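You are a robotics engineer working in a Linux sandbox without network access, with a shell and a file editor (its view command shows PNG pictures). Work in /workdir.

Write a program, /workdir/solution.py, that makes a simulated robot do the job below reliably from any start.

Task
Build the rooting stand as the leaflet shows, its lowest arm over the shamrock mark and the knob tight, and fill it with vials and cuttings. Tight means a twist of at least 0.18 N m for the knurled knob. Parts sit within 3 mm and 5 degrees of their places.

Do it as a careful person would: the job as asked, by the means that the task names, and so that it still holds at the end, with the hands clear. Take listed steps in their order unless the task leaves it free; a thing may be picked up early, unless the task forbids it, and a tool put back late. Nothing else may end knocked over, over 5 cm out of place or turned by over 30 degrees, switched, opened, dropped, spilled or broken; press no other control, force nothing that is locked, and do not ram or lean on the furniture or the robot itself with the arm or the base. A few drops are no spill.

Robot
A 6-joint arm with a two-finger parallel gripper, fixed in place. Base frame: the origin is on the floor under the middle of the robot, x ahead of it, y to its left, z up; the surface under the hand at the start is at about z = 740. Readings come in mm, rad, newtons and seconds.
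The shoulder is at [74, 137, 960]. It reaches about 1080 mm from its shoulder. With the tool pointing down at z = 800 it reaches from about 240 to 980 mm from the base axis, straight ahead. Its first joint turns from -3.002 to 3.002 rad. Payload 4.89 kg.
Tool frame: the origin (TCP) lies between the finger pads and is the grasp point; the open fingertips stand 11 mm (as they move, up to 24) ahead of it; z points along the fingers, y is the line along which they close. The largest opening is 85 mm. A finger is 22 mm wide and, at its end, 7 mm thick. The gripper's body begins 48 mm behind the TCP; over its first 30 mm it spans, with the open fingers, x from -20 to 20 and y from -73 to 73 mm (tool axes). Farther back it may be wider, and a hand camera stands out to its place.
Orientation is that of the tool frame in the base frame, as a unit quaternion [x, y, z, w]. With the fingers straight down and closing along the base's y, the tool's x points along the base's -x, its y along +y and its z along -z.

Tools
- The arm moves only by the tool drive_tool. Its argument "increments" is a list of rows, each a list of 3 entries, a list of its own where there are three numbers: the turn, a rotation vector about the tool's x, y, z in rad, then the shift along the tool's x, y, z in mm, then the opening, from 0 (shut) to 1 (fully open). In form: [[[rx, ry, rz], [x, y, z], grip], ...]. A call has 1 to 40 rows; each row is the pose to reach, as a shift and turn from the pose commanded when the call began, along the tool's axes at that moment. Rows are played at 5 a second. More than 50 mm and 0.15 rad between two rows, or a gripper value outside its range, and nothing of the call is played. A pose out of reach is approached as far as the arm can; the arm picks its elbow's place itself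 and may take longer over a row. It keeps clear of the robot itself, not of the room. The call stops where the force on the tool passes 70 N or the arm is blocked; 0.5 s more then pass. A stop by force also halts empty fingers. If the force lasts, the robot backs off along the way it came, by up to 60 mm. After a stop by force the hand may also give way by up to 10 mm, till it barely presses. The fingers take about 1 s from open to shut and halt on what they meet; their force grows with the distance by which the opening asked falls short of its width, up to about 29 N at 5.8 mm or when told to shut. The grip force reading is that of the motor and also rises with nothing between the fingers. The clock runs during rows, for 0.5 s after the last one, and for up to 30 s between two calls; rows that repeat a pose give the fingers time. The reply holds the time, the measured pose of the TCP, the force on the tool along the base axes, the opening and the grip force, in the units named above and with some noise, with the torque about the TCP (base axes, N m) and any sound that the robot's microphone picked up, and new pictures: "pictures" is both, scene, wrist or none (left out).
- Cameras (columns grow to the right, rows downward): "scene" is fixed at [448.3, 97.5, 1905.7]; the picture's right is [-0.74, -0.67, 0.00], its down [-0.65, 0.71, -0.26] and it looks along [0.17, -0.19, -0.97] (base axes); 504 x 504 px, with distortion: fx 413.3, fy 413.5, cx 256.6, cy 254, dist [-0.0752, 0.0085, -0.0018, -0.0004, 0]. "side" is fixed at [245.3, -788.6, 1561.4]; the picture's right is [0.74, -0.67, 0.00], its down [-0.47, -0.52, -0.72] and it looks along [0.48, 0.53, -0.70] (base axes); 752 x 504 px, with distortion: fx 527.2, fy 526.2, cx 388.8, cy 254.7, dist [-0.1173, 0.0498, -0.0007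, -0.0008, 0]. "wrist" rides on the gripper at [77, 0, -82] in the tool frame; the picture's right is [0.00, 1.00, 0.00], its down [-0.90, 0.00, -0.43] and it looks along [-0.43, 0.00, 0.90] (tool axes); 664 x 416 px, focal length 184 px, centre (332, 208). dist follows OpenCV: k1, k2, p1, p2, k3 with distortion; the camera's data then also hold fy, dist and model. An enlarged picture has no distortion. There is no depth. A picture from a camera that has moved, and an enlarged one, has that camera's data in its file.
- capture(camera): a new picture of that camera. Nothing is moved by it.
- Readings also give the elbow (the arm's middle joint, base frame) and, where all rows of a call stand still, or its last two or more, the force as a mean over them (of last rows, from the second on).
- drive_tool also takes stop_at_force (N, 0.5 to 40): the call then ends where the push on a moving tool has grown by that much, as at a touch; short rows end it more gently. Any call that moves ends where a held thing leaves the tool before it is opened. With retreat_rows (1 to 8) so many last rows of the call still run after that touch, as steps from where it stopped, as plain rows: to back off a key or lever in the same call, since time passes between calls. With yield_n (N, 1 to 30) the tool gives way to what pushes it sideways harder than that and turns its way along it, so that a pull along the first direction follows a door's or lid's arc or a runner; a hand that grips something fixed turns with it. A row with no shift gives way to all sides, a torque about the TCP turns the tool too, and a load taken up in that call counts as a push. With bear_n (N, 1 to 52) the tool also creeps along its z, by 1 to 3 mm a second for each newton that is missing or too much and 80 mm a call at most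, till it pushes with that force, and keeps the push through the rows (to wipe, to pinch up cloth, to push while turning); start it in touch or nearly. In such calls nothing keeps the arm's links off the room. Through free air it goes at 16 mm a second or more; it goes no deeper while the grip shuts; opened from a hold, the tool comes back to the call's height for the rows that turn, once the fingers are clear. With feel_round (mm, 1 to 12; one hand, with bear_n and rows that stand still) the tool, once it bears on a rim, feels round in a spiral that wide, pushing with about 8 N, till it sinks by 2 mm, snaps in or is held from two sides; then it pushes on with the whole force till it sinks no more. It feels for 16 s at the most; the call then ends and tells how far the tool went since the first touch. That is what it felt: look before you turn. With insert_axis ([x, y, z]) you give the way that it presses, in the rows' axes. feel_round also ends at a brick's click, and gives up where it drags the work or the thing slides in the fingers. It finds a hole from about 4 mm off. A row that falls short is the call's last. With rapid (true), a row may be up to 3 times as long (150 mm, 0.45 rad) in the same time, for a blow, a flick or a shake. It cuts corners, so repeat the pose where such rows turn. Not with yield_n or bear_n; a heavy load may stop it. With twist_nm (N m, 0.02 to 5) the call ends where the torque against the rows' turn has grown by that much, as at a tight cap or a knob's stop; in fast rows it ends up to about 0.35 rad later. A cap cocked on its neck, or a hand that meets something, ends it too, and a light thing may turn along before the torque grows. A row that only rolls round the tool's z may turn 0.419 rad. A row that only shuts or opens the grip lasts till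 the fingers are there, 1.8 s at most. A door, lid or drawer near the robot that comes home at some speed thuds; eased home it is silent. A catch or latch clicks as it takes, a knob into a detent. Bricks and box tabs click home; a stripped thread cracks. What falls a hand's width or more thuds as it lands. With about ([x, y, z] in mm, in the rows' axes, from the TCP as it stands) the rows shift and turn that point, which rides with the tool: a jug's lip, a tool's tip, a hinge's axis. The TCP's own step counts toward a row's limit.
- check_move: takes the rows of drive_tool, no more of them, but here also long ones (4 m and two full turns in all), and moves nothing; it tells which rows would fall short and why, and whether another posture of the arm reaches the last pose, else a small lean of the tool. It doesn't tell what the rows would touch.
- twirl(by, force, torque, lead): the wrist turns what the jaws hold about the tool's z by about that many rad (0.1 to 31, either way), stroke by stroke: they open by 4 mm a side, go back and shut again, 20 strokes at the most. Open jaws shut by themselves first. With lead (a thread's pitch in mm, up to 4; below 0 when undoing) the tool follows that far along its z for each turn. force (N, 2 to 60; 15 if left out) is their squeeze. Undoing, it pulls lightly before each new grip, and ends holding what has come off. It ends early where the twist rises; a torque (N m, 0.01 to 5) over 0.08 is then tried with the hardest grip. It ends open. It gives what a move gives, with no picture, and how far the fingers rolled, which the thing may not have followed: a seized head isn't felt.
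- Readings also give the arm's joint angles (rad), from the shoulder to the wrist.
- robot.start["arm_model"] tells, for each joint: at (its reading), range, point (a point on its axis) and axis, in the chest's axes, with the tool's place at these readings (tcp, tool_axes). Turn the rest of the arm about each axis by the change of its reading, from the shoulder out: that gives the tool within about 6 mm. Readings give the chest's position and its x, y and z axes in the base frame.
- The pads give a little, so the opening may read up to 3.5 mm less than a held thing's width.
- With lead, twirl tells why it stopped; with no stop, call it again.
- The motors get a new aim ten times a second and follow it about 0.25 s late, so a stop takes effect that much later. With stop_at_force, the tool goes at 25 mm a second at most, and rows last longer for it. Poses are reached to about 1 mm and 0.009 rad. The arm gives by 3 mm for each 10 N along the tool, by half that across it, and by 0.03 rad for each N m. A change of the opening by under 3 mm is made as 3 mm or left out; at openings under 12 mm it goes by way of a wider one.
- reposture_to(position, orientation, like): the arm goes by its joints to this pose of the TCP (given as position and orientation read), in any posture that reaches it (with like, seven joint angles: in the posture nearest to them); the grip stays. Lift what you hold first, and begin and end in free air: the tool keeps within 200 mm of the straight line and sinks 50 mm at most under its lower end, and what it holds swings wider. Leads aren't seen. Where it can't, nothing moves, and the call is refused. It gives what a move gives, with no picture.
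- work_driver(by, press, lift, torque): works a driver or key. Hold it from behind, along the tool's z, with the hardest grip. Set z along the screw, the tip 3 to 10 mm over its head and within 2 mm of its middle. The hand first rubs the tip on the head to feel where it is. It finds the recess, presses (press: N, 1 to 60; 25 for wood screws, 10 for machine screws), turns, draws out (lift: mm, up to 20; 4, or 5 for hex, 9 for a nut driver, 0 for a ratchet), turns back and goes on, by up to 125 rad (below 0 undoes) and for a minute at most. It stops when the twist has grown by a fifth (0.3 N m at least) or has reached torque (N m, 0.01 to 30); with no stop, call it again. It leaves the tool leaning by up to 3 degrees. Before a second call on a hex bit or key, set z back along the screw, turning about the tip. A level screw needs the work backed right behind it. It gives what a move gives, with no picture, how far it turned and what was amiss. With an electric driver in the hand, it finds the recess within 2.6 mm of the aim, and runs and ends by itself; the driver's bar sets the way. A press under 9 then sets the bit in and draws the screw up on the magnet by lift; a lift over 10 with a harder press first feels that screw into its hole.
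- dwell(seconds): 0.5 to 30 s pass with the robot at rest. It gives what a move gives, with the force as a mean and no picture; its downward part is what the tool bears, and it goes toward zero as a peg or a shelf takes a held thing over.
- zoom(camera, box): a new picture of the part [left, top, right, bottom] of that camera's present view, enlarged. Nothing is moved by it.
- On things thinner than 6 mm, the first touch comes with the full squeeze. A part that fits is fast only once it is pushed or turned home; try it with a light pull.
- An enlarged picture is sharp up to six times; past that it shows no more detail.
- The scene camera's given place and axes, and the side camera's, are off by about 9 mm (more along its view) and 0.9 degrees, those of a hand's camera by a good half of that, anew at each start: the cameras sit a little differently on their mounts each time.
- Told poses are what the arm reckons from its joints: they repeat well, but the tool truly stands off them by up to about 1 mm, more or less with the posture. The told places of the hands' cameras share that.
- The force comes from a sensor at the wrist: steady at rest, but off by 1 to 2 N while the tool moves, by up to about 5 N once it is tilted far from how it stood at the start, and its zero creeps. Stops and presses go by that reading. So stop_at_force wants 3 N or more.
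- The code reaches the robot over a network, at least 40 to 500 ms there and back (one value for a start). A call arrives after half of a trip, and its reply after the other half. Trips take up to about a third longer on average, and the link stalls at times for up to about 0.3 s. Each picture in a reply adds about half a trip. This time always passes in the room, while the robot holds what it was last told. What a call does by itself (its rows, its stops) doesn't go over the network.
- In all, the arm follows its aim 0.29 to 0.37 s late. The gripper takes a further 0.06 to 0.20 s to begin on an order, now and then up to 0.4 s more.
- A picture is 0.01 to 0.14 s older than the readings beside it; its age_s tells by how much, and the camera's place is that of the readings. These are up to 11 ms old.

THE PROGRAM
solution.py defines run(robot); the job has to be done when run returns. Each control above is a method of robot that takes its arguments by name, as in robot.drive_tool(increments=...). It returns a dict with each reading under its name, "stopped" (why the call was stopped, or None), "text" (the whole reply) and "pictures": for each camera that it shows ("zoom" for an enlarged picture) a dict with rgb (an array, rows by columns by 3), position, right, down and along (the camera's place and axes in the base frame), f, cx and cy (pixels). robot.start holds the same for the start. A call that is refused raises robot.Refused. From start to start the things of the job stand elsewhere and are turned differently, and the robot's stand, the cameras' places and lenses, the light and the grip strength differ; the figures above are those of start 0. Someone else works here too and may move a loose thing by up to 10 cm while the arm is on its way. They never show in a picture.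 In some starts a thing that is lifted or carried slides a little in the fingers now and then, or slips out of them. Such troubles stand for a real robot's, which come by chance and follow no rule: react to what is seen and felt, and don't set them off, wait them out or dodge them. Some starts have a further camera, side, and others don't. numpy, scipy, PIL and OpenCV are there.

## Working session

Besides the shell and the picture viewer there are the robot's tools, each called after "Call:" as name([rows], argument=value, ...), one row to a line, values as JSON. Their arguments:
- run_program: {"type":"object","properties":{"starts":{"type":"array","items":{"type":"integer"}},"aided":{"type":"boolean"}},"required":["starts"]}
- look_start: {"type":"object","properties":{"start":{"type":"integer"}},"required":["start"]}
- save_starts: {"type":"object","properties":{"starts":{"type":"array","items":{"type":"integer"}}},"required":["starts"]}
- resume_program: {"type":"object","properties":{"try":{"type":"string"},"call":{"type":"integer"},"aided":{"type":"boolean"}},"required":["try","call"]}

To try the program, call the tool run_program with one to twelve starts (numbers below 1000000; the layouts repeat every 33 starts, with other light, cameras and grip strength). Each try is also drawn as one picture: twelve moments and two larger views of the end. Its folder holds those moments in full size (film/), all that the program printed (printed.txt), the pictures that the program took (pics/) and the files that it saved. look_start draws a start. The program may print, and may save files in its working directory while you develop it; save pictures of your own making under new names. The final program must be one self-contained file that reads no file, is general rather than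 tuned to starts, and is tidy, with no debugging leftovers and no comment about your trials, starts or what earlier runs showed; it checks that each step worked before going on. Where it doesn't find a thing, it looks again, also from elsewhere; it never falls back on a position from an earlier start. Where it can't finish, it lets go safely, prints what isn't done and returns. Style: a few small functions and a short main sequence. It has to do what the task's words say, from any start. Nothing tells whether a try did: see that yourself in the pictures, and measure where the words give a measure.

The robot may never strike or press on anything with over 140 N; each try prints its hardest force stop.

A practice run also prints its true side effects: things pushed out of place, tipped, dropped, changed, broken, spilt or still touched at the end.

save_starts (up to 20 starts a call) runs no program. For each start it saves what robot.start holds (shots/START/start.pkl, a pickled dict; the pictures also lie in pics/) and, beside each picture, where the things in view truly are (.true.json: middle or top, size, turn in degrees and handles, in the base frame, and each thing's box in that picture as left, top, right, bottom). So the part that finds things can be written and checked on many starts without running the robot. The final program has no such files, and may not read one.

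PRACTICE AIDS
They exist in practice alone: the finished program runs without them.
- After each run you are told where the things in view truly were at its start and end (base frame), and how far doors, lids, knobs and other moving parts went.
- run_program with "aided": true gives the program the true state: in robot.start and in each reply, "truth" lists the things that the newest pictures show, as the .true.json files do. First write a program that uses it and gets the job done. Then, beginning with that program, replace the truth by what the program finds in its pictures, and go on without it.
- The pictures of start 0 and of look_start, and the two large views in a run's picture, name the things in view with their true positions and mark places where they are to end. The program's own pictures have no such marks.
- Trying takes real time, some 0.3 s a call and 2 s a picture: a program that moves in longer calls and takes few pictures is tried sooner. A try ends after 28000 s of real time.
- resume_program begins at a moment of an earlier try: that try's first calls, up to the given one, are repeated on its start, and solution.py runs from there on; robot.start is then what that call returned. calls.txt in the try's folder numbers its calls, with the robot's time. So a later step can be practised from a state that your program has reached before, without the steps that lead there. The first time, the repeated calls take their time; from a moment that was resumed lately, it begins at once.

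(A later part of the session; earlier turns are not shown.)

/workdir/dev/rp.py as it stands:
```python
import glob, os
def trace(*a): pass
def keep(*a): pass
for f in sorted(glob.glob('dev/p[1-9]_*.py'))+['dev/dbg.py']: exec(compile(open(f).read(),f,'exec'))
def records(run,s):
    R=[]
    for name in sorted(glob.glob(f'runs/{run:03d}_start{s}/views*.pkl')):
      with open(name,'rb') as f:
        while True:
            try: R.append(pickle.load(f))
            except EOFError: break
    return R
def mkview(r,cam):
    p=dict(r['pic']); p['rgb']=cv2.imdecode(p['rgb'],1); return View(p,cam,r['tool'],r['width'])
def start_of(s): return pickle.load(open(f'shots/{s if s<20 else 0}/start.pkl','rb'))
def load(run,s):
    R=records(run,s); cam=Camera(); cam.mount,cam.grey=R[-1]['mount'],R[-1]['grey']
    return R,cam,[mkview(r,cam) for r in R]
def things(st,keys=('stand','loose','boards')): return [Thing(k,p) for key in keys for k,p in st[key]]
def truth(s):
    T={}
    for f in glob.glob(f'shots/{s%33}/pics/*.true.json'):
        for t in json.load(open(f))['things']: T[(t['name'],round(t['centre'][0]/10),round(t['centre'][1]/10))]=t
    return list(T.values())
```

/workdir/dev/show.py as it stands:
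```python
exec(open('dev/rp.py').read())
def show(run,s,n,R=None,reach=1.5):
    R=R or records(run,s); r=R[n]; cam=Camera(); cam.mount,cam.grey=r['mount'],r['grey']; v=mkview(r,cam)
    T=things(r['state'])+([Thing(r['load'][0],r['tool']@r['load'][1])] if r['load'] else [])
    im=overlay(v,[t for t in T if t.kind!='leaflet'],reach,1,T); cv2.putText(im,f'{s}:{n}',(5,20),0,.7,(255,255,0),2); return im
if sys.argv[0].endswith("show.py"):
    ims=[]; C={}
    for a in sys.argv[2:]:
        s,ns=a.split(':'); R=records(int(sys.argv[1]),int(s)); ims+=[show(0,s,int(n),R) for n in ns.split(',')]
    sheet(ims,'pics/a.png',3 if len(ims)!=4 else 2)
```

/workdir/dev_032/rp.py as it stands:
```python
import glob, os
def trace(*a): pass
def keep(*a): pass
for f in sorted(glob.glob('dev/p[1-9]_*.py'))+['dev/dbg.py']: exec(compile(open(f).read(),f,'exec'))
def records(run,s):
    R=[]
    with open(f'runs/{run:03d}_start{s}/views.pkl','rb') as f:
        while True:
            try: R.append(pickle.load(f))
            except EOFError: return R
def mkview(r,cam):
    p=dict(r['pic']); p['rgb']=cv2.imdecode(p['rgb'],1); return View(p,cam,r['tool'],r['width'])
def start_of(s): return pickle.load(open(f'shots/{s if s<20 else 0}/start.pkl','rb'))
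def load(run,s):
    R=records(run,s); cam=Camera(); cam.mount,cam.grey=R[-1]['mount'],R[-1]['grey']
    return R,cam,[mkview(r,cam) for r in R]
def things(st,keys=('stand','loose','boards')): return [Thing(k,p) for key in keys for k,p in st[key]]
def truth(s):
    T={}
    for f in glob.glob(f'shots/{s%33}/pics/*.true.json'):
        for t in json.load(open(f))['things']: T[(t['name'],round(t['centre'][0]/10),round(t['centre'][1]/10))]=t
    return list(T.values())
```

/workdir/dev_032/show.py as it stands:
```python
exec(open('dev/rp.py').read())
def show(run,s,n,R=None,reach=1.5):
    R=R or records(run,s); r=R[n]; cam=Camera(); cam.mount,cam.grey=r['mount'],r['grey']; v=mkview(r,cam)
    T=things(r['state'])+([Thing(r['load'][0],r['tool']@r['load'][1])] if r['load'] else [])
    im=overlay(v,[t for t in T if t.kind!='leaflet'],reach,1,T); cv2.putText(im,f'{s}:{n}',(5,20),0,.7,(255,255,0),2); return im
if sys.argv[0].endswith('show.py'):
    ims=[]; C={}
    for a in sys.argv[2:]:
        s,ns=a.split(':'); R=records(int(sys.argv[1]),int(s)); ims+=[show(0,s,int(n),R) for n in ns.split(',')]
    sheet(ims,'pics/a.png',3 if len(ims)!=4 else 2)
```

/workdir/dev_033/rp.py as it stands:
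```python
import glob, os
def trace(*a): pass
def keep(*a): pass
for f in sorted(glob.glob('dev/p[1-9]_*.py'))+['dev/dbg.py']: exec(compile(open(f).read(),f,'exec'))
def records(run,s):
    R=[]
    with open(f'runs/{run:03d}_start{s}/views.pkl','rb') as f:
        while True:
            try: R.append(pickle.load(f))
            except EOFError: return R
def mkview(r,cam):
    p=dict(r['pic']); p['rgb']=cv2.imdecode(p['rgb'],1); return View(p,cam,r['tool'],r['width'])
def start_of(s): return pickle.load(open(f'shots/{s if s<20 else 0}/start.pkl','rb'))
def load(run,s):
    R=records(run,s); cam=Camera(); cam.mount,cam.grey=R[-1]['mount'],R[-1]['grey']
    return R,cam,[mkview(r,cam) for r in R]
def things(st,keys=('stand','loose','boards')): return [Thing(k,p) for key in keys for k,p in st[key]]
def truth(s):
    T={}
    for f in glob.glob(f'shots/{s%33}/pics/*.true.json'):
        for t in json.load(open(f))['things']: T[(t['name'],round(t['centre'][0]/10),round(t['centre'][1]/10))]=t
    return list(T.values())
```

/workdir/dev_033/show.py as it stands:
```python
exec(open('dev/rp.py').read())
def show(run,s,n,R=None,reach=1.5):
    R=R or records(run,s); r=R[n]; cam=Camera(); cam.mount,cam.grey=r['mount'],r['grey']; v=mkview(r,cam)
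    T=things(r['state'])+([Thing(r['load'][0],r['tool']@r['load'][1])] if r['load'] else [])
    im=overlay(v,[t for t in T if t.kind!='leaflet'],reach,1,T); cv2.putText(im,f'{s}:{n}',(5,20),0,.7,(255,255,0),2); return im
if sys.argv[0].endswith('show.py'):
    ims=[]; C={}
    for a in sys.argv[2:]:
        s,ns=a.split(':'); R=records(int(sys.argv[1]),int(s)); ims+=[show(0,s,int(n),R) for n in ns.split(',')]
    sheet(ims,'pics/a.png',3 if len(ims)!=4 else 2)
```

```bash
cd /workdir && cat dev/p6_bench.py; cat dev/p2_shapes.py
```

```text
# ---------------------------------------------------------------- keeping track of the table

LEAFLET_TOP = 260
SURE = 0.6      # the support above which a thing is surely there


class Bench:
    """What is known of the table: the stand (foot first), the loose things and the leaflet."""

    def __init__(self, hand):
        self.hand, self.level, self.stand, self.loose, self.boards, self.failed = hand, 740.0, [], [], None, []
        scene = hand.robot.start["pictures"]["scene"]
        aim = scene["position"] + np.multiply(scene["along"], (self.level - scene["position"][2]) / scene["along"][2])
        self.facing = np.clip(bearing(aim - hand.arm.shoulder), -62, 62)
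        self.centre, self.sways = self.polar(self.facing, 600, 0)[:3, 3], itertools.cycle((0, 9, -9, 20, -20))

    @property
    def things(self):
        return [*self.stand, *self.loose, *(self.boards or ())]

    @property
    def screens(self):
        return self.things + self.hand.held

    @property
    def firm(self):
        """The stand's parts that keep their shape and place; arms droop until the knob clamps them."""
        clamped = any(part.kind == "knob" for part in self.stand)
        return [part for part in self.stand if part.kind not in CUTTINGS and (clamped or part.kind != "arm")]

    def room(self, without=None):
        floor = self.level + (LEAFLET_TOP if self.boards is None else 0)
        return Room(self.hand.arm, [thing for thing in self.things if thing is not without], floor)

    def neighbours(self, things):
        """The other parts and cuttings that lie close to some things, the nearest first."""
        around = Room(self.hand.arm, things, self.level).tree
        gaps = {other: around.query(other.cloud)[0].min() for other in self.loose if other.kind not in RACKS}
        return [other for other in sorted(gaps, key=gaps.get) if gaps[other] < 50 and other not in things]

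    def distrust(self, tools):
        """A cost for tool poses near those that have failed."""
        total = np.zeros(len(tools))
        for pose in self.failed:
            near = norm(tools[:, :3, 3] - pose[:3, 3], axis=1) < 25
            total += 2.0 * near * ramp((tools[:, :3, :3] * pose[:3, :3]).sum((1, 2)), 2.8, 0.3)
        return total

    def polar(self, azimuth, radius, height):
        return shift(*self.hand.arm.shoulder[:2], self.level + height) @ turn("z", azimuth) @ shift(radius)

    def first_free(self, poses, gap=5):
        """The first of some poses at which the hand stands free, or None."""
        gaps = self.room().gaps(np.array(poses), self.hand.span, self.hand.load)[0]
        return poses[np.argmax(gaps > gap)] if gaps.max() > gap else None

    def vantage(self, options, points, gap, screens=()):
        """Of some poses, each with a cost, the free one that best shows the points, or None."""
        options = sorted(options, key=lambda option: option[1] - 200 * self.hand.sees(option[0], points, screens))
        return self.first_free([pose for pose, _ in options], gap)

    def travel(self, pose):
        """Goes to a pose; a long way leads over whatever may have been put on the table meanwhile."""
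        hand = self.hand
        hang = max([55] + [hand.pose[2, 3] - thing.cloud[:, 2].min() for thing in hand.held])
        tallest = SHAPES["foot" if len(self.stand) == 1 else "vial"].high[2]
        far = norm(pose[:2, 3] - hand.pose[:2, 3]) > 110
        hand.glide(self.room().route(hand.pose, pose, hand.span, hand.load, self.level + (tallest + hang + 20) * far))

    def visit(self, poses, *aim):
        """Views from those of the poses that can be reached."""
        views = []
        for pose in poses:
            if self.first_free([pose]) is not None:
                with contextlib.suppress(Blocked):
                    self.travel(pose)
                    views.append(self.hand.shoot(*aim))
        if not views:
            raise Setback("there is no place to look from")
        return views

    def survey_views(self):
        """Views of the whole table, from other places each time."""
        facing = self.facing + next(self.sways)
        rings = ((480, 180, 0, (-51, -17, 17, 51)), (720, 180, -5, (46, 23, 0, -23, -46)),
                 (800, 20, 10, (-40, -20, 0, 20, 40)))
        return self.visit([self.polar(facing + azimuth, radius, 370) @ pointing(heading, tilt)
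                           for radius, heading, tilt, azimuths in rings for azimuth in azimuths])

    def round_views(self, centre, distance, radius, count=6):
        """Views of a centre, with the camera aimed at it from several sides."""
        azimuth, poses = bearing(centre - self.hand.arm.shoulder), []
        for heading, tilts in ((60, (45, 60)), (90, (0, 25)), (135, (-5, -20)), (180, (0, -20)), (270, (0, 25)), (300, (45, 60))):
            lenses = pointing(azimuth + heading, np.array(tilts)) @ self.hand.camera.mount
            lenses[:, :3, 3] = centre - distance * lenses[:, :3, 2]
            poses.append(self.first_free(lenses @ inv(self.hand.camera.mount)))
        poses = [pose for pose in poses if pose is not None]
        return self.visit([poses[k] for k in np.unique(np.arange(count) * len(poses) // count) if poses], centre, radius)

    def learn_grey(self, views, centre):
        points = centre + np.insert(np.stack(grid(*[np.arange(-250, 250, 8.0)] * 2), -1), 2, 0, axis=1)[None]
        self.hand.camera.grey = np.median(np.vstack([tint(view.sample(points))[view.shows(points)] for view in views]), 0)

    def get_bearings(self):
        """Finds the foot and the camera's true place, then maps everything."""
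        hand = self.hand
        hand.set_fingers(OPEN)
        views = self.survey_views()
        self.learn_grey(views, self.centre)
        foot = find_foot(Patch(views, self.centre, 600, self.level))
        if foot is None:
            raise Setback("the foot is not to be seen")
        close = self.round_views(foot.middle, 335, 125)
        self.learn_grey(close, foot.pose[:3, 3])
        foot = find_foot(Patch(close, foot.middle, 220, self.level)) or foot
        for some in (close, close + views):
            calibrate(hand.camera, foot, some)
        fit(foot, close, (3, 3, 1, 0.01, 0.01, 3), reaches=(2, 1))
        trace("calibrated", foot.support, foot.pose[:3, 3], unscrew(inv(Camera().mount) @ hand.camera.mount), "facing", self.facing)  # dev
        if foot.support < 0.65:
            raise Setback("the foot's pictures do not agree")
        self.level, self.stand = foot.pose[2, 3], [foot]
        self.boards = [board for board in [find_leaflet(views + close, self.level)] if board]
        self.map(views + close, self.centre, 720)
        self.spots = self.inner_spots()

    def inner_spots(self):
        """Places well inside the area over which the things are spread, and so far from the table's edges."""
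        corners = np.vstack([self.stand[0].cloud, *(thing.middle for thing in self.things if thing.support > SURE)])
        sides = ConvexHull(corners[:, :2]).equations
        spots = self.centre + np.stack(grid(*[np.arange(-720, 720, 30.0)] * 2, [0]), -1)
        depth = -(spots[:, :2] @ sides[:, :2].T + sides[:, 2]).max(1)
        return np.insert(spots[depth > 0.25 * depth.max(), :2], 2, self.level, axis=1)

    def missing(self, kind):
        """How many things of a kind are not surely accounted for."""
        sure = [*self.stand, *self.hand.held, *(thing for thing in self.loose if thing.support > SURE)]
        return COUNTS[kind] - sum(thing.kind == kind for thing in sure)

    def map(self, views, centre, radius):
        """Replaces what is known of the loose things within a square."""
        self.loose = [thing for thing in self.loose if abs(thing.middle - centre)[:2].max() > radius - 50
                      or thing.kind in RACKS and radius < 500 and self.is_there([thing], views)]
        patch = Patch(views, centre, radius, self.level, self.boards)
        for kinds, guess in ((RACKS, guess_resting), (PARTS, guess_resting), (CUTTINGS, guess_cuttings)):
            self.loose += confirm([thing for kind in kinds for thing in guess(kind, patch)], patch, self.things, 0.45)
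        for heights, kind in itertools.product((range(8, 70, 12), range(70, 220, 14)), COUNTS):
            if self.missing(kind) > 0:
                guesses = (guess_cuttings if kind in CUTTINGS else guess_fallen)(kind, patch, heights, self.things)
                self.loose += confirm(guesses, patch, self.things, SURE)[:self.missing(kind)]
        self.loose = [thing for thing in self.loose
                      if thing.kind in RACKS or thing.support > SURE or self.missing(thing.kind) > 0]
        trace("map", [(thing.kind, thing.middle.round(), round(thing.support, 2)) for thing in self.things if abs(thing.middle - centre)[:2].max() < radius])  # dev

    def is_there(self, parts, views):
        """False if the views show that a thing, made of these parts, has gone from its place."""
        sure = np.hstack([measure(part, view, set(self.screens) - {part}, 2.5)[3] for part in parts for view in views])
        return len(sure) < 30 or sure.mean() > 0.35

    def stand_is_there(self, views):
        return self.is_there([part for part in self.stand if part.kind in ("foot", "arm")], views)

    def rescan(self, centre):
        """Looks anew at what lies around a place."""
        centre = np.r_[centre[:2], self.level]
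        views = self.round_views(centre, 380, 230, 4)
        if not self.stand_is_there(views):
            self.find_stand()
        self.map(views, centre, 210)

    def survey(self):
        """Looks anew at the whole table."""
        views = self.survey_views()
        if not self.stand_is_there(views):
            self.find_stand()
        self.map(views, self.centre, 720)

    def find_stand(self):
        """Finds the stand after it has been moved."""
        views = self.round_views(self.stand[0].middle, 400, 210)
        foot = find_foot(Patch(views, self.stand[0].middle, 260, self.level, self.hand.held), self.stand)
        if foot is None or foot.support < 0.5:
            raise Setback("the stand is not to be seen")
        move = foot.pose @ inv(self.stand[0].pose)
        trace("stand moved", foot.support, foot.pose[:3, 3], unscrew(inv(self.stand[0].pose) @ foot.pose))  # dev
        for part in self.stand:
            part.pose = move @ part.pose

    def check_stand(self, unmoved):
        """Unless the stand is in place, finds it and calls for a new plan."""
        if not unmoved:
            self.find_stand()
            raise Setback("the stand has been moved")

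    def refit_stand(self, views):
        """Corrects small errors in the stand's pose; tells whether it then matches the views."""
        (foot, *firm), before = self.firm, self.stand[0].pose
        fit(foot, views, (3, 3, 0.3, 0.01, 0.01, 0.7), self.screens, (6, 3, 2, 1), firm)
        for part in set(self.stand[1:]) - set(firm):
            part.pose = foot.pose @ inv(before) @ part.pose
        trace("stand", foot.support, unscrew(inv(before) @ foot.pose)[:3], np.degrees(unscrew(inv(before) @ foot.pose)[5]))  # dev
        return foot.support > 0.18


# ---------------------------------------------------------------- the things

def circle(radius, z, x=0.0, first=0, last=360):
    angle = np.radians(np.arange(first, last + 1e-6, 10))
    return np.c_[x + radius * np.cos(angle), radius * np.sin(angle), np.full(len(angle), z)]


def oblong(half_x, half_y, z):
    return np.array([[1, 1, 0], [-1, 1, 0], [-1, -1, 0], [1, -1, 0], [1, 1, 0]]) * [half_x, half_y, 0] + [0.0, 0.0, z]


def lathe(*profile):
    return [circle(radius, z) for radius, z in profile]


def along(loop, spacing):
    """Evenly spaced points on a closed loop, and the loop's direction at each."""
    sides = np.diff(loop, axis=0)
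    ends = np.cumsum(norm(sides, axis=1))
    count = int(np.clip(ends[-1] / spacing, 8, 120))
    way = (np.arange(count) + 0.5) * ends[-1] / count
    k = np.searchsorted(ends, way)
    heading = sides[k] / norm(sides[k], axis=1, keepdims=True)
    return loop[k + 1] - heading * (ends[k] - way)[:, None], heading


class Solid:
    """A convex piece of a thing, in one colour; a crisp one has a true outline."""

    def __init__(self, colour, loops, crisp=True):
        self.colour, self.crisp, self.corners = colour, crisp, np.vstack(loops)
        self.faces = np.unique(ConvexHull(self.corners).equations.round(4), axis=0)
        self.low, self.high = self.corners.min(0), self.corners.max(0)

    def depth(self, points):
        """How far inside the points lie; negative outside."""
        return -(points @ self.faces[:, :3].T + self.faces[:, 3]).max(-1)

    def crossing(self, eye, points, margin):
        """Where the rays from eye enter the solid, 1 being at the points; infinite for a miss."""
        rate = (points - eye) @ self.faces[:, :3].T
        with np.errstate(divide="ignore", invalid="ignore"):
            reach = (margin - self.faces[:, :3] @ eye - self.faces[:, 3]) / rate
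        enter, leave = np.where(rate < 0, reach, 0).max(1), np.where(rate >= 0, reach, np.inf).min(1)
        return np.where(enter < leave, enter, np.inf)

    def filling(self, spacing):
        """Points spread through the solid and over its surface."""
        steps = np.maximum(np.ceil((self.high - self.low) / spacing).astype(int), 1) + 1
        points = np.stack(grid(*map(np.linspace, self.low, self.high, steps)), -1)
        points = points[self.depth(points) > -0.7 * spacing]
        for _ in range(3):
            beyond = points @ self.faces[:, :3].T + self.faces[:, 3]
            points = points - np.maximum(beyond.max(1), 0)[:, None] * self.faces[beyond.argmax(1), :3]
        return points


class Shape:
    """Solids and holes in a thing's own frame: z up, the origin under its middle."""

    def __init__(self, solids, holes=(), spacing=3.0):
        self.solids, self.holes, self.colour = solids, holes, solids[0].colour
        self.cloud = np.vstack([solid.filling(spacing) for solid in solids])
        self.low, self.high = self.cloud.min(0), self.cloud.max(0)
        self.middle, self.radius = (self.low + self.high) / 2, norm(self.high - self.low) / 2


def ring(colour, bore, *profile):
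    return Shape([Solid(colour, lathe(*profile))], [lathe((bore, 1), (bore, profile[-1][1] - 1))])


def cutting(colour):
    return Shape([Solid("oak", lathe((13, 0), (13, 13.5))), Solid("oak", lathe((7, -11), (9.2, 0))),
                  Solid("stem", lathe((2, -33), (2, -11))),
                  Solid(colour, lathe((3, 14), (20, 40), (22, 58), (10, 68)), crisp=False)])


def arm_outline(z):
    return np.vstack([circle(17.7, z, 75, -90, 90), oblong(17.5, 17.9, z)[1:3]])


def shamrock_leaf(direction):
    lobes = [circle(3.8, z, 11.7) + [0, y, 0] for y in (-3.7, 3.7) for z in (26, 26.1)] + [[[2, 0, 26]]]
    return Solid("green", [apply(shift(49) @ turn("z", direction), np.vstack(lobes))])


SHAPES = {
    "foot": Shape([Solid("marble", lathe((75, 0), (75, 23), (72, 26))),
                   Solid("post", [oblong(6, 6, 26), oblong(6, 6, 175.5), oblong(4, 4, 181.5)]),
                   Solid("post", lathe((4, 181.5), (4, 194.5), (3, 195.5))),
                   *map(shamrock_leaf, (68, 180, -68))], spacing=4.0),
    "collar": ring("brass", 9.7, (22, 0), (22, 6.5), (19, 9.5), (15, 11.3), (10, 12)),
    "washer": ring("brass", 9.6, (14.7, 0), (15.7, 1), (15.7, 8), (14.7, 9)),
    "sleeve": ring("green", 9, (13, 0), (14, 1), (14, 39), (13, 40)),
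    "spacer": ring("green", 9, (13, 0), (14, 1), (14, 15), (13, 16)),
    "knob": Shape([Solid("green", lathe((15.6, 0), (16, 14.8), (14, 20), (4, 23.2)))]),
    "arm": Shape([Solid("oak", [arm_outline(0), arm_outline(12)])],
                 [[oblong(6.5, 6.5, 0.5), oblong(6.5, 6.5, 11.5)], [circle(12.7, 0.5, 75), circle(12.7, 11.5, 75)]]),
    "vial": Shape([Solid("blue", lathe((15, 60), (15, 72))), Solid("blue", lathe((10.3, 0), (13, 60)))]),
    "spider": cutting("leaf"),
    "purple": cutting("purple"),
    "tall rack": Shape([Solid("wood", [oblong(130, 28, 0), oblong(130, 28, 42)])], spacing=5.0),
    "low rack": Shape([Solid("wood", [oblong(117.5, 28, 0), oblong(117.5, 28, 32)])], spacing=5.0),
    "leaflet": Shape([Solid("paper", [apply(turn("y", -30) @ shift(z=148.5) @ turn("y", 90), oblong(148.5, 210, z))
                                      for z in (0, -3)])], spacing=8.0),
}
RACKS, CUTTINGS = ("tall rack", "low rack"), ("spider", "purple")
PARTS = {"arm": 4, "collar": 1, "washer": 1, "sleeve": 1, "spacer": 3, "knob": 1, "vial": 4}
COUNTS = {**PARTS, "spider": 2, "purple": 2}


class Thing:
    """A shape in a pose. Its support tells how well pictures match it; an odd one does not rest flat on the table."""

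    def __init__(self, kind, pose, odd=False):
        self.kind, self.shape, self.pose, self.support = kind, SHAPES[kind], pose, 0.0
        self.odd = odd or kind in CUTTINGS

    @property
    def middle(self):
        return apply(self.pose, self.shape.middle)[0]

    @property
    def cloud(self):
        return apply(self.pose, self.shape.cloud)

    def depth(self, points):
        """How far inside the thing's firm solids the points lie."""
        return np.max([solid.depth(apply(inv(self.pose), points)) for solid in self.shape.solids if solid.crisp], 0)
```

```bash
cd /workdir && python3 dev/show.py 60 134:23,24,25,26,27,32 && sed -n 56,100p runs/060_start134/trace.txt | cut -c1-260 && python3 - <<'E'
import sys
exec(open('dev/rp.py').read())
R=records(60,134)
for n in (21,27,32,37):
    for k,p in R[n]['state']['loose']:
        if k=='collar': print(n,np.round(p,2))
E
```

```text
 415   play 3 [464.00 226.40 764.40] miss [0.0, -0.0, 0.0] [0.0, -0.0, -0.0] F [-1.6, 1.2, 0.5] T [-0.05 -0.20 0.26] w 43.20 30.10 t 122.20  
 417   play 10 12 [464.60 225.70 809.00] miss [-0.14, -0.87, 0.49] [0.11, 0.1, -0.01] F [-1.0, 0.3, -1.4] T [-0.05 -0.15 0.15] w 43.20 29.80 t 125.00  
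 418 view 22
 418 load 0.83 0.83 [1.52, 0.2, -1.09] [-0.04, 0.07, -0.05]
 420   play 17 [490.20 118.40 1009.00] miss [15.44, 140.2, -23.1] [26.24, -0.18, -19.89] F [-1.9, 0.6, 0.3] T [-0.04 -0.25 0.21] w 33.50 0.00 t 128.20 stopped in row 10: the held thing left the tool; the commanded pose is now the measured one 
 420 SETBACK it slipped out
 420 STEP 0 collar 1
 422   play 24 [449.40 -3.90 983.30] miss [-0.15, 0.04, 0.19] [-0.12, -0.03, 0.08] F [1.6, -0.5, 0.3] T [0.00 0.22 0.15] w 57.50 0.00 t 134.30  
 423 view 23
 424   play 13 [458.10 194.80 998.70] miss [-0.37, -0.67, -0.75] [0.16, 0.02, -0.04] F [-0.5, -0.1, 0.1] T [0.03 -0.08 0.02] w 57.50 0.00 t 138.20  
 425 view 24
 427   play 17 [399.90 88.90 997.00] miss [-0.59, -0.25, 0.95] [-0.2, -0.26, -0.26] F [0.0, -0.4, 0.8] T [0.04 -0.02 0.01] w 57.50 0.00 t 142.80  
 428 view 25
 429   play 17 [505.00 29.50 998.20] miss [-0.05, 0.61, -0.25] [-0.13, 0.39, 0.21] F [-0.3, 0.4, -0.1] T [-0.07 -0.05 0.01] w 57.50 0.00 t 147.50  
 430 view 26
 434 map [[foot [428.0, 19.0, 839.0] 0.88] [spacer [639.0, 193.0, 749.0] 0.86] [washer [639.0, 142.0, 745.0] 0.79] [collar [439.0, 200.0, 747.0] 0.82] [purple [531.0, 69.0, 756.0] 0.89]]
 434 STEP 0 collar 2
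 439   play 20 [437.90 209.60 822.00] miss [1.02, -0.73, -0.58] [0.28, -0.03, -0.02] F [2.9, -0.1, 0.8] T [0.00 0.41 -0.03] w 0.00 20.20 t 158.80  
 440 view 27
 443   play 18 4 [437.40 208.70 774.70] miss [4.7, 0.26, -3.52] [-0.13, -0.03, 0.27] F [2.0, -0.3, 2.3] T [0.01 0.37 0.02] w 0.00 21.00 t 163.70 stopped in row 18: the force on the tool changed by as much as was asked; the commanded pose now lies on the row's 
 449   play 23 20 [370.30 295.20 774.40] miss [1.92, 0.61, -1.1] [0.11, 0.48, 0.17] F [3.8, -4.2, 8.5] T [-0.03 0.16 0.02] w 0.00 24.40 t 169.20  
 450   play 7 [370.40 296.00 817.10] miss [-1.94, -0.8, 1.25] [0.17, -0.51, -0.19] F [2.8, 0.3, 0.0] T [-0.07 0.29 -0.10] w 0.00 20.30 t 171.40  
 453   play 24 [404.50 171.60 924.20] miss [-0.12, 0.33, -0.58] [0.37, 0.17, 0.24] F [0.2, 0.5, -0.1] T [-0.08 0.04 0.01] w 0.00 19.70 t 177.20  
 455   play 19 [415.50 127.70 983.20] miss [-0.12, -0.02, 0.35] [0.04, 0.31, -0.33] F [1.0, 0.0, 0.9] T [-0.12 0.12 0.10] w 0.00 20.00 t 181.80  
 456 view 28
 458   play 13 [354.10 317.40 998.00] miss [-0.12, 0.66, -0.05] [0.36, -0.05, 0.33] F [0.3, 0.1, 0.8] T [-0.03 0.02 0.00] w 0.00 20.10 t 185.70  
 459 view 29
 461   play 17 [336.10 196.30 997.00] miss [-0.12, -0.47, 0.95] [-0.33, -0.11, 0.07] F [0.0, 0.5, 0.6] T [-0.09 -0.01 0.01] w 0.00 19.80 t 190.30  
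 461 view 30
 463   play 17 [456.20 178.90 998.40] miss [-0.05, -0.01, -0.45] [0.1, 0.2, -0.19] F [0.0, -0.2, 0.5] T [0.01 0.01 0.00] w 0.00 20.50 t 195.00  
 464 view 31
 466 map [[arm [547.0, 422.0, 747.0] 0.79] [arm [612.0, 450.0, 747.0] 0.76] [purple [531.0, 69.0, 756.0] 0.89] [arm [447.0, 370.0, 747.0] 0.73] [collar [373.0, 287.0, 747.0] 0.78] [purple [515.0, 75.0, 773.0] 0.85] [purple [497.0, 82.0, 796.0] 0.66]]
 466 STEP 0 collar 3
 471   play 19 [370.00 298.50 821.30] miss [0.16, 0.24, -0.58] [0.01, 0.02, -0.25] F [2.7, 0.2, 0.7] T [-0.08 0.38 -0.01] w 0.00 20.10 t 202.90  
 472 view 32
 474   play 18 4 [370.20 299.40 775.60] miss [5.46, -0.65, -4.0] [0.01, 0.02, -0.25] F [2.9, -0.5, 1.1] T [-0.01 0.42 0.09] w 0.00 20.20 t 207.60  
 474   play 1 4 [370.30 299.40 775.70] miss [5.59, -0.64, -3.98] [0.01, 0.02, -0.25] F [2.9, -0.6, 0.9] T [0.01 0.40 0.10] w 0.00 20.30 t 208.60  
 474 SHORT 0]]
 475   play 22 20 [370.30 299.40 775.70] miss [50.35, 70.06, 67.55] [0.01, 0.02, -0.25] F [3.1, -0.8, 1.1] T [0.02 0.44 0.13] w 0.00 19.80 t 209.70  
 475 SHORT 0]]
 476   play 7 [370.20 299.10 820.50] miss [-0.23, 0.29, 0.02] [-0.0, 0.0, -0.0] F [2.7, -0.1, -0.5] T [-0.03 0.22 0.03] w 0.00 19.90 t 211.90  
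 479   play 25 [406.10 209.00 925.10] miss [0.58, -1.16, -0.07] [-0.39, -0.07, 0.28] F [0.3, 0.1, 0.4] T [-0.04 0.07 -0.02] w 0.00 20.00 t 217.90  
 481   play 20 [398.00 175.60 983.70] miss [0.6, 0.15, 0.37] [-0.14, -0.18, -0.11] F [0.5, -0.1, 1.1] T [-0.10 0.05 0.05] w 0.00 20.20 t 222.80  
 482 view 33
 484   play 13 [311.10 354.50 997.90] miss [0.27, -0.64, 0.05] [-0.11, 0.05, -0.12] F [0.1, 1.2, 0.7] T [-0.19 0.01 0.01] w 0.00 20.30 t 226.60  
21 [[-5.5000e-01  8.4000e-01 -0.0000e+00  4.5931e+02]
 [-8.4000e-01 -5.5000e-01 -0.0000e+00  2.1754e+02]
 [-0.0000e+00 -0.0000e+00  1.0000e+00  7.4104e+02]
 [ 0.0000e+00  0.0000e+00  0.0000e+00  1.0000e+00]]
27 [[ 1.0000e+00  2.0000e-02  0.0000e+00  4.3931e+02]
 [ 2.0000e-02 -1.0000e+00 -0.0000e+00  1.9997e+02]
 [ 0.0000e+00  0.0000e+00 -1.0000e+00  7.5287e+02]
 [ 0.0000e+00  0.0000e+00  0.0000e+00  1.0000e+00]]
32 [[ 1.0000e+00  8.0000e-02 -0.0000e+00  3.7321e+02]
 [ 8.0000e-02 -1.0000e+00 -0.0000e+00  2.8672e+02]
 [-0.0000e+00  0.0000e+00 -1.0000e+00  7.5289e+02]
 [ 0.0000e+00  0.0000e+00  0.0000e+00  1.0000e+00]]
37 [[ 1.0000e+00  1.0000e-01 -0.0000e+00  3.7323e+02]
 [ 1.0000e-01 -1.0000e+00 -0.0000e+00  2.8672e+02]
 [-0.0000e+00  0.0000e+00 -1.0000e+00  7.5280e+02]
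 [ 0.0000e+00  0.0000e+00  0.0000e+00  1.0000e+00]]
```

View /workdir/pics/a.png

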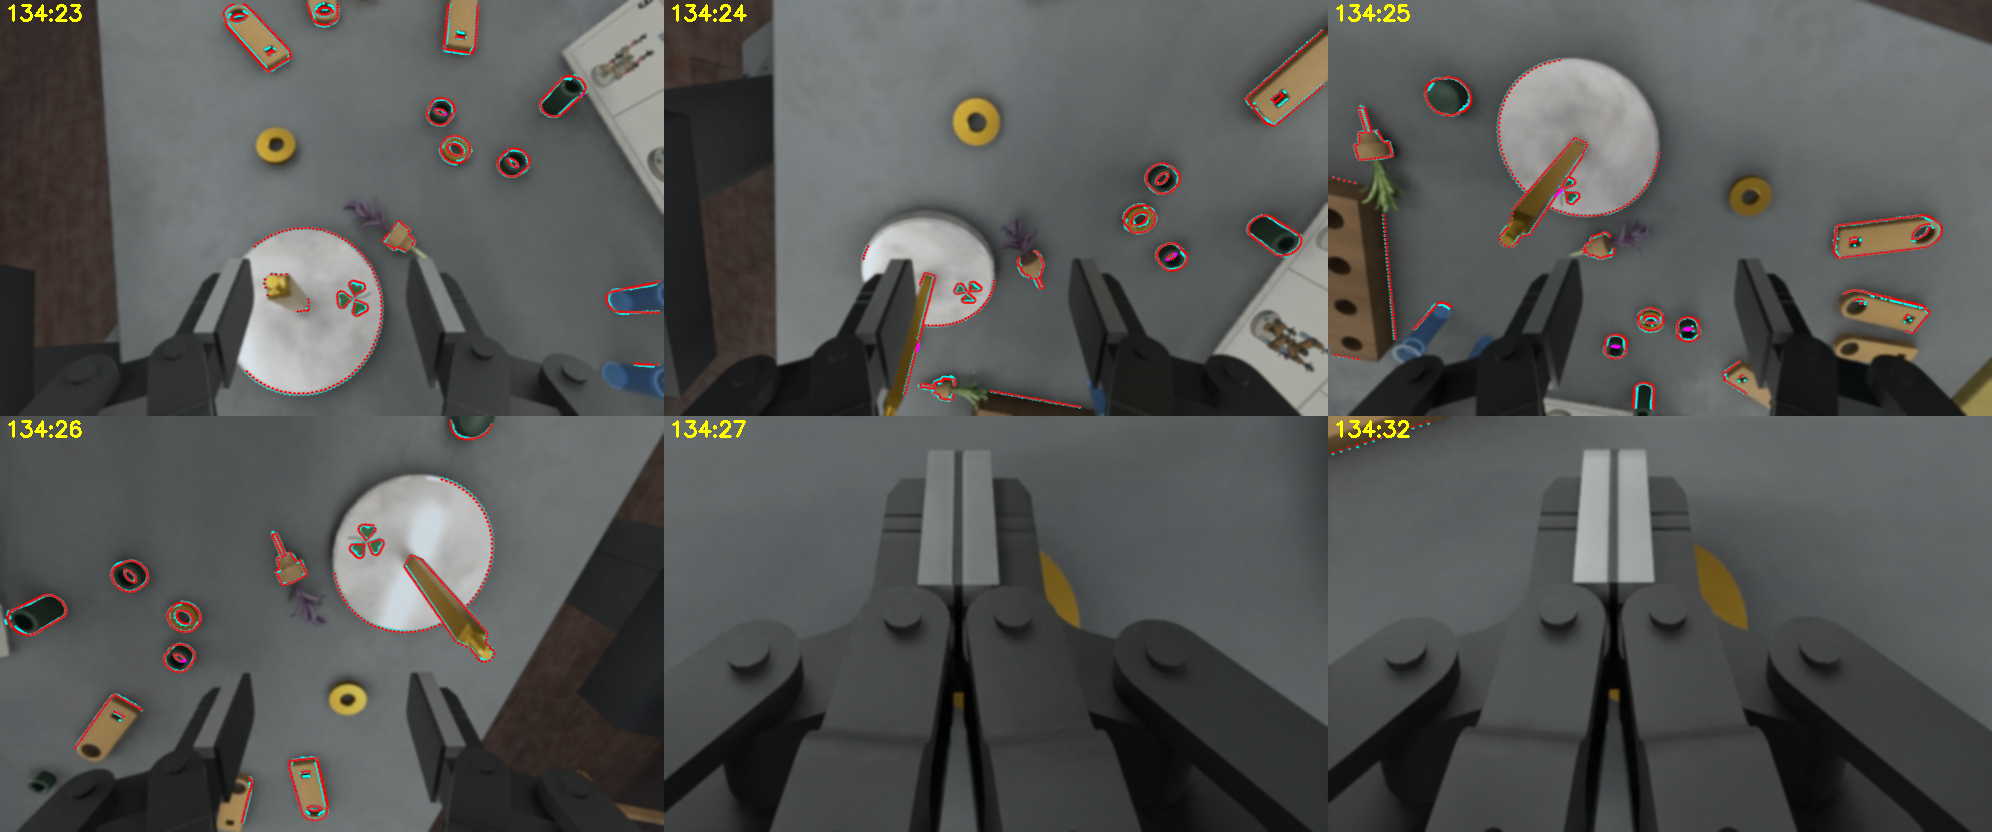

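```bash
cd /workdir && sed -n '/STEP 18 purple 0/,/STEP 18 purple 4/p' runs/060_start106/trace.txt | sed -e 's/miss \[[^]]*\] \[[^]]*\]//; s/T \[[^]]*\]//' | cut -c1-230; sed -n 1,12p dev/p4_find.py
```

```text
1931 STEP 18 purple 0
1931 choice purple [485.0, 408.0, 754.0] cost 1.29 grip 0.88 place 0.25 tilt 81 at [-14.0, 0.0, 17.0]
1932   route 68 14.23 20.43 [24.1, 39.64]
1935   play 22 [434.60 394.90 1068.20]  F [-0.4, 1.8, 0.2]  w 40.50 0.00 t 1148.80  
1937   play 16 [455.90 350.20 902.30]  F [-0.1, 0.3, 0.8]  w 40.50 0.00 t 1152.90  
1938 view 135
1938 homing 0.94 True [0.03, 0.14, -0.11] []
1938   route 8 0.00 22.04 [39.69, 22.04]
1940   play 7 [485.30 409.50 813.20]  F [0.0, 0.6, 0.7]  w 40.50 0.20 t 1155.50  
1940 view 136
1940 homing 0.91 True [-0.09, 0.26, 0.78] []
1941   play 3 [484.50 408.00 799.20]  F [-0.1, 0.6, 0.7]  w 40.50 0.00 t 1157.40  
1943   play 8 5 [484.20 406.10 768.80]  F [0.1, 0.4, 0.6]  w 40.50 0.00 t 1159.80  
1944   play 3 [484.20 406.10 768.80]  F [0.0, 0.3, 0.7]  w 31.20 0.00 t 1161.40  
1944   play 3 [484.20 406.10 768.80]  F [0.0, 0.2, 0.8]  w 31.20 0.10 t 1162.90  
1945   play 3 [484.20 406.10 768.80]  F [0.1, 0.5, 0.8]  w 27.20 0.10 t 1164.30  
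1946   play 3 [484.20 406.10 768.80]  F [0.0, 0.5, 0.8]  w 27.20 0.00 t 1165.80  
1947   play 3 [484.20 406.10 768.80]  F [0.0, 0.2, 0.8]  w 24.80 1.20 t 1167.20  
1949   play 3 [484.20 406.10 768.80]  F [0.2, 0.3, 1.1]  w 24.80 0.40 t 1168.60  
1949 pinch 27.50 [27.20 0.00] 24.80 0.40
1959   play 9 12 [484.00 406.00 813.40]  F [-0.3, 0.2, -0.3]  w 24.80 0.40 t 1178.20  
1960 view 137
1960 load 0.89 0.89 [0.1, 0.14, -0.03] [-0.03, -0.36, -0.23]
1967   route 9 0.00 21.27 [21.27, 239.14]
1975   play 30 [318.40 440.90 1194.30]  F [-1.0, 1.3, 0.7]  w 24.80 0.50 t 1193.00  
1978   play 17 [272.30 486.10 1164.40]  F [-2.2, -0.1, 0.9]  w 24.80 0.60 t 1196.20 stopped in row 12: the held thing left the tool; the commanded pose is now the measured one 
1979 view 138
1979 load 0.06 0.57 [-5.4, 2.4, 0.18] [-1.85, 3.23, -6.16]
1981   play 6 [286.90 518.70 1035.10]  F [-2.4, -0.5, 1.0]  w 24.80 1.40 t 1198.60  
1982 view 139
1985   play 5 [324.20 549.80 998.60]  F [-2.2, -0.3, 1.3]  w 24.80 0.90 t 1201.00  
1985 view 140
1988   play 8 [238.10 526.10 998.20]  F [-2.0, -0.5, 0.8]  w 24.80 0.80 t 1203.70  
1989 view 141
1990 stand 0.59 [0.64, 0.56, -0.02] 0.10
1990 host 0.00 [0.0, 0.0, 0.0] [-0.0, -0.0, -0.0]
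1990 load 0.56 0.56 [-0.08, 0.04, -0.01] [-0.0, 0.18, -0.03]
1992   play 5 [289.00 517.10 1003.70]  F [-2.3, 0.7, 0.4]  w 24.80 0.80 t 1206.50  
2009   play 25 3.50 [288.90 516.90 955.80]  F [-2.0, 0.3, 1.6]  w 24.40 0.20 t 1211.70 stopped in row 22: the force on the tool changed by as much as was asked; the commanded pose now lies on the row's line, as far along as the to
2009 slid [0.19, 0.07, 7.1] [0.3, -0.4, 1.2]
2018   play 2 [288.60 517.20 956.80]  F [-2.0, 0.2, 1.3]  w 24.40 0.10 t 1212.90  
2032   play 6 3.50 [288.60 516.00 955.10]  F [-1.9, 0.0, 1.8]  w 24.40 0.10 t 1214.80 stopped in row 5: the force on the tool changed by as much as was asked; the commanded pose now lies on the row's line, as far along as the tool
2032 slid [-0.11, -0.83, 6.4] [0.4, -0.7, 1.4]
2041   play 2 [288.70 515.90 956.00]  F [-1.9, 0.2, 0.6]  w 24.40 0.10 t 1216.00  
2049   play 11 15 [288.50 516.10 1006.90]  F [-2.1, 0.3, 0.3]  w 24.40 0.10 t 1219.00  
2049 SETBACK it did not go home
2049 STEP 18 purple 1
2052   play 11 [300.90 512.40 1041.80]  F [-0.3, 2.8, -1.9]  w 24.40 0.10 t 1222.10  
2053 view 142
2055   play 5 [341.20 485.50 1011.10]  F [-0.5, 3.4, -1.9]  w 24.40 0.00 t 1224.40  
2056 view 143
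2059   play 8 [290.60 560.80 999.50]  F [-0.6, 2.9, -1.6]  w 24.40 0.00 t 1227.10  
2060 view 144
2060 stand 0.51 [-0.2, 0.35, -0.03] -0.29
2060 host 0.00 [0.0, 0.0, -0.0] [0.0, 0.0, -0.0]
2061 load 0.25 0.80 [-5.67, -1.52, 0.57] [1.2, 1.99, 5.46]
2067 SLACK False True
2068 put down purple [507.51, 487.98, 802.96] 30.00
2072   play 14 [517.10 483.90 877.20]  F [1.1, 1.3, -3.1]  w 24.40 0.00 t 1239.00  
2077   play 20 4 [517.00 482.50 819.80]  F [1.3, 1.3, -2.8]  w 24.40 0.10 t 1243.80  
2078   play 3 [517.00 482.50 819.90]  F [1.0, 1.6, -2.9]  w 48.40 0.00 t 1245.70  
2079   play 3 [517.10 482.50 819.90]  F [1.2, 1.4, -3.2]  w 48.40 0.10 t 1247.10  
2080   play 7 [554.10 461.30 829.90]  F [0.5, 1.8, -3.3]  w 48.40 0.00 t 1249.30  
2082   play 10 [546.30 376.00 977.70]  F [1.5, -1.0, -1.5]  w 48.40 0.00 t 1252.30  
2082 view 145
2084   play 10 [446.80 547.20 991.60]  F [0.0, -0.3, -0.1]  w 48.40 0.10 t 1255.40  
2085 view 146
2087   play 15 [448.90 427.00 991.60]  F [0.2, 0.6, 0.4]  w 48.40 0.10 t 1259.50  
2087 view 147
2089   play 15 [568.60 428.40 990.90]  F [-0.7, 0.0, 0.1]  w 48.40 0.00 t 1263.60  
2090 view 148
2092 map [[foot [311.0, 432.0, 837.0] 0.51] [collar [311.0, 433.0, 772.0] 0.00] [sleeve [311.0, 432.0, 798.0] 0.00] [spacer [311.0, 432.0, 838.0] 0.00] [arm [321.0, 396.0, 852.0] 0.92] [spacer [311.0, 432.0, 866.0] 0.00] [arm [347
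2092 STEP 18 purple 2
2092 choice purple [430.0, 513.0, 754.0] cost 3.53 grip 0.95 place 2.02 tilt 99 at [-16.0, 0.0, 9.0]
2096   play 19 [569.00 524.40 912.20]  F [0.1, 0.6, -0.2]  w 40.50 0.10 t 1271.00  
2097   play 8 [563.50 547.30 857.90]  F [0.3, 1.0, -0.1]  w 40.50 0.00 t 1273.40  
2098 view 149
2098 homing 0.92 True [-0.19, -0.65, -0.1] []
2099   route 9 0.00 24.08 [89.3, 24.08]
2100   play 10 [451.10 512.50 814.40]  F [0.6, 1.2, 0.1]  w 40.50 0.10 t 1276.70  
2101 view 150
2101 homing 0.86 True [-0.5, -0.89, -0.57] []
2102   play 3 [447.20 511.80 798.00]  F [0.2, 1.0, 0.4]  w 40.50 0.10 t 1278.40  
2103   play 8 5 [438.40 509.40 769.40]  F [0.4, 0.7, 0.1]  w 40.50 0.10 t 1280.80  
2104   play 3 [438.40 509.40 769.40]  F [0.2, 0.8, -0.1]  w 31.20 0.10 t 1282.40  
2105   play 3 [438.40 509.40 769.40]  F [0.7, 0.8, 0.0]  w 31.20 0.00 t 1283.90  
2106   play 3 [438.40 509.50 769.40]  F [0.3, 0.7, 0.2]  w 27.20 0.00 t 1285.30  
2106   play 3 [438.40 509.50 769.40]  F [0.4, 0.9, 0.0]  w 27.20 0.10 t 1286.80  
2108   play 3 [438.40 509.40 769.50]  F [0.3, 0.9, 0.2]  w 24.80 0.70 t 1288.20  
2109   play 3 [438.40 509.40 769.50]  F [0.6, 0.9, 0.2]  w 24.80 0.80 t 1289.60  
2109 pinch 27.50 [27.20 0.10] 24.80 0.80
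2118   play 10 12 [438.30 509.50 815.30]  F [0.4, 0.9, -0.6]  w 24.80 0.90 t 1299.40  
2119 view 151
2119 load 0.74 0.93 [-2.25, -0.63, 3.12] [-0.13, 4.59, 1.4]
2120   route 10 0.00 14.85 [14.85, 72.99]
2127 PRESS  of base, trunk or arm so far: 52 N
2127   play 30 [282.10 478.40 1229.90]  F [10.5, 3.5, -7.9]  w 17.60 0.00 t 1307.70  
2128 PRESS  of base, trunk or arm so far: 52 N
stop
2128 SHORT 0]] | hardest press of base, trunk or arm so far: 52 N
2128 SETBACK the way was blocked
2128 STEP 18 purple 3
2133 PRESS  of base, trunk or arm so far: 52 N
2133   play 8 [282.00 520.90 1030.70]  F [-1.8, -1.5, 0.8]  w 24.80 0.10 t 1310.90  
2134 view 152
2135   play 5 [312.90 559.70 988.90]  F [-2.8, -1.4, 1.2]  w 24.80 0.00 t 1313.10  
2136 view 153
2137   play 6 [195.70 588.10 954.20]  F [-2.0, -1.3, 0.9]  w 24.80 0.00 t 1315.50  
2137 view 154
2138 stand 0.30 [-1.05, 0.53, 0.0] 0.05
2138 host 0.04 [0.02, -0.04, 0.0] [0.0, 0.0, 0.0]
2138 load 0.05 0.05 [-0.5, 0.02, -0.55] [0.0, -0.05, -0.01]
2142 SLACK True False
2142 SETBACK the fingers are empty
2142 STEP 18 purple 4


# ---------------------------------------------------------------- finding things

# The ways in which each kind can rest on a table, as tilts of its axis.
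RESTS = {"foot": (0,), "tall rack": (0,), "low rack": (0,), "arm": (0,), "collar": (0, 180), "washer": (0,), "sleeve": (0, 90),
         "spacer": (0, 90), "knob": (0, 90, 180), "vial": (0, 87)}
ON_TABLE, FREE = (15, 15, 0.3, 0.3, 0.3, 15), (8, 8, 8, 15, 15, 15)
CELL = 3.0


def vote(views, points, colour, screens=()):
```

```bash
cd /workdir && ls runs/060_start106 runs/060_start106/film; awk '$0 ~ /13(0|1)[0-9]\.[0-9] s/ || $0 ~ /129[0-9]\.[0-9] s/' runs/060_start106/calls.txt | cut -c1-300 | head -20; sed -n 1,3p runs/060_start106/calls.txt | cut -c1-200; cat dev/p1_geom.py
```

```text
runs/060_start106:
calls.txt
film
film.png
pics
printed.txt
solution.py
trace.txt
views0.pkl
views1.pkl
views2.pkl
views3.pkl

runs/060_start106/film:
00_0s.png
01_54s.png
02_128s.png
03_230s.png
04_327s.png
05_509s.png
06_803s.png
07_1167s.png
08_1363s.png
09_1681s.png
10_1982s.png
11_2325s.png
563 1290.8 s dwell
564 1291.9 s dwell
565 1293.1 s dwell
566 1294.2 s dwell
567 1295.4 s dwell
568 1296.5 s dwell
569 1299.4 s drive_tool
570 1299.5 s zoom
571 1307.7 s drive_tool
572 1308.4 s drive_tool
573 1310.9 s drive_tool
574 1311.1 s zoom
575 1313.1 s drive_tool
576 1313.3 s zoom
577 1315.5 s drive_tool
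578 1315.6 s zoom
579 1317.6 s dwell
580 1318.7 s dwell
581 1319.9 s dwell
1 1.4 s drive_tool
2 4.6 s drive_tool
3 4.8 s zoom
import contextlib
import itertools

import cv2
import numpy as np
from scipy import ndimage
from scipy.spatial import ConvexHull, cKDTree
from scipy.spatial.transform import Rotation

# Lengths are in mm, poses are 4 x 4 matrices in the base frame.
UP = np.array([0.0, 0.0, 1.0])
CHANCE = np.random.default_rng(0)


# ---------------------------------------------------------------- geometry

def turn(axis, degrees):
    """Rotation about the x, y or z axis as a pose; degrees may be an array."""
    angle = np.radians(degrees)
    i, j = {"x": (1, 2), "y": (2, 0), "z": (0, 1)}[axis]
    pose = np.zeros(np.shape(angle) + (4, 4)) + np.eye(4)
    pose[..., i, i] = pose[..., j, j] = np.cos(angle)
    pose[..., j, i], pose[..., i, j] = np.sin(angle), -np.sin(angle)
    return pose


def shift(x=0.0, y=0.0, z=0.0):
    offset = np.stack(np.broadcast_arrays(x, y, z), -1)
    pose = np.zeros(offset.shape[:-1] + (4, 4)) + np.eye(4)
    pose[..., :3, 3] = offset
    return pose


def screw(vector):
    """Pose from a shift and a rotation vector; there may be a row of these."""
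    pose = shift(*vector.T[:3])
    pose[..., :3, :3] = Rotation.from_rotvec(vector[..., 3:]).as_matrix()
    return pose


def unscrew(pose):
    return np.r_[pose[:3, 3], Rotation.from_matrix(pose[:3, :3]).as_rotvec()]


def apply(pose, points):
    return points @ np.swapaxes(pose[..., :3, :3], -1, -2) + pose[..., None, :3, 3]


def pointing(heading, tilt):
    """Tool pointing down, then tilted towards its heading; a positive tilt has the camera on top."""
    return turn("z", heading) @ turn("x", 180) @ turn("y", tilt)


def grid(*axes):
    return [a.ravel() for a in np.meshgrid(*axes, indexing="ij")]


def bearing(vector):
    return np.degrees(np.arctan2(vector[1], vector[0]))


inv, norm = np.linalg.inv, np.linalg.norm


# ---------------------------------------------------------------- the arm

class Kinematics:
    """Closed-form model of the arm in its elbow-up, wrist-down posture."""
    UPPER, FORE, SIDE, WRIST, TOOL = 425.0, 392.0, 134.0, 100.0, 242.0
    MOUNT = turn("x", -90) @ turn("z", 180)
    LEAST_LIFT = ((20, 30, 45, 80, 110, 125), (-45, -20, -13, -9, 0, 12))

    def __init__(self, start):
        model = start["arm_model"]
        self.shoulder = np.add(start["chest position"], model["point"][0])
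        self.low, self.high = np.degrees(np.delete(model["range"], 2, 0)).T + [[4], [-4]]
        self.low[[0, 2, 3, 4]], self.high[[0, 2, 4]] = (-104, 14, -38, 14), (120, 150, 143)

    def joints(self, tool):
        """Joint angles in degrees for tool poses; NaN where out of reach or too near the robot's body."""
        wrist = tool[..., :3, 3] - self.TOOL * tool[..., :3, 2] - self.shoulder
        with np.errstate(invalid="ignore"):
            radial = np.sqrt(wrist[..., 0] ** 2 + wrist[..., 1] ** 2 - self.SIDE ** 2)
            pan = np.degrees(np.arctan2(wrist[..., 1], wrist[..., 0]) - np.arctan2(self.SIDE, radial))
            local = turn("z", -pan) @ tool
            pitch = np.arctan2(-local[..., 0, 2], -local[..., 2, 2])
            swing = np.degrees(np.arccos(local[..., 1, 2]))
            out, up = radial - self.WRIST * np.cos(pitch), wrist[..., 2] + self.WRIST * np.sin(pitch)
            elbow = np.arccos((out ** 2 + up ** 2 - self.UPPER ** 2 - self.FORE ** 2) / (2 * self.UPPER * self.FORE))
            lift = np.arctan2(out, up) - np.arctan2(self.FORE * np.sin(elbow), self.UPPER + self.FORE * np.cos(elbow))
            lift, elbow, pitch = np.degrees([lift, elbow, pitch])
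            rest = turn("x", swing) @ turn("y", -pitch) @ local @ self.MOUNT.T
            roll = np.degrees(np.arctan2(rest[..., 0, 2], rest[..., 0, 0]))
            q = np.stack([pan, lift, elbow, lift + elbow - pitch, swing, roll], -1)
            valid = ((q > self.low) & (q < self.high)).all(-1) & (lift > np.interp(pan, *self.LEAST_LIFT))
        valid &= norm(tool[..., :2, 3] - self.shoulder[:2], axis=-1) > 235
        return np.where(valid[..., None], q, np.nan)

    def strain(self, q):
        """A cost that grows as joints near their ends."""
        return (np.clip(1 - np.minimum(q - self.low, self.high - q) / 20, 0, 1) ** 2).sum(-1)

    def frames(self, q):
        """Poses of the forearm's end, the wrist link and the tool."""
        fore = (shift(*self.shoulder) @ turn("z", q[..., 0]) @ turn("y", q[..., 1]) @ shift(z=self.UPPER)
                @ turn("y", q[..., 2]) @ shift(z=self.FORE))
        link = fore @ shift(y=self.SIDE) @ turn("y", -q[..., 3])
        tool = (link @ shift(x=self.WRIST) @ turn("x", -q[..., 4]) @ turn("y", q[..., 5])
                @ shift(y=self.TOOL) @ self.MOUNT)
        return fore, link, tool
```

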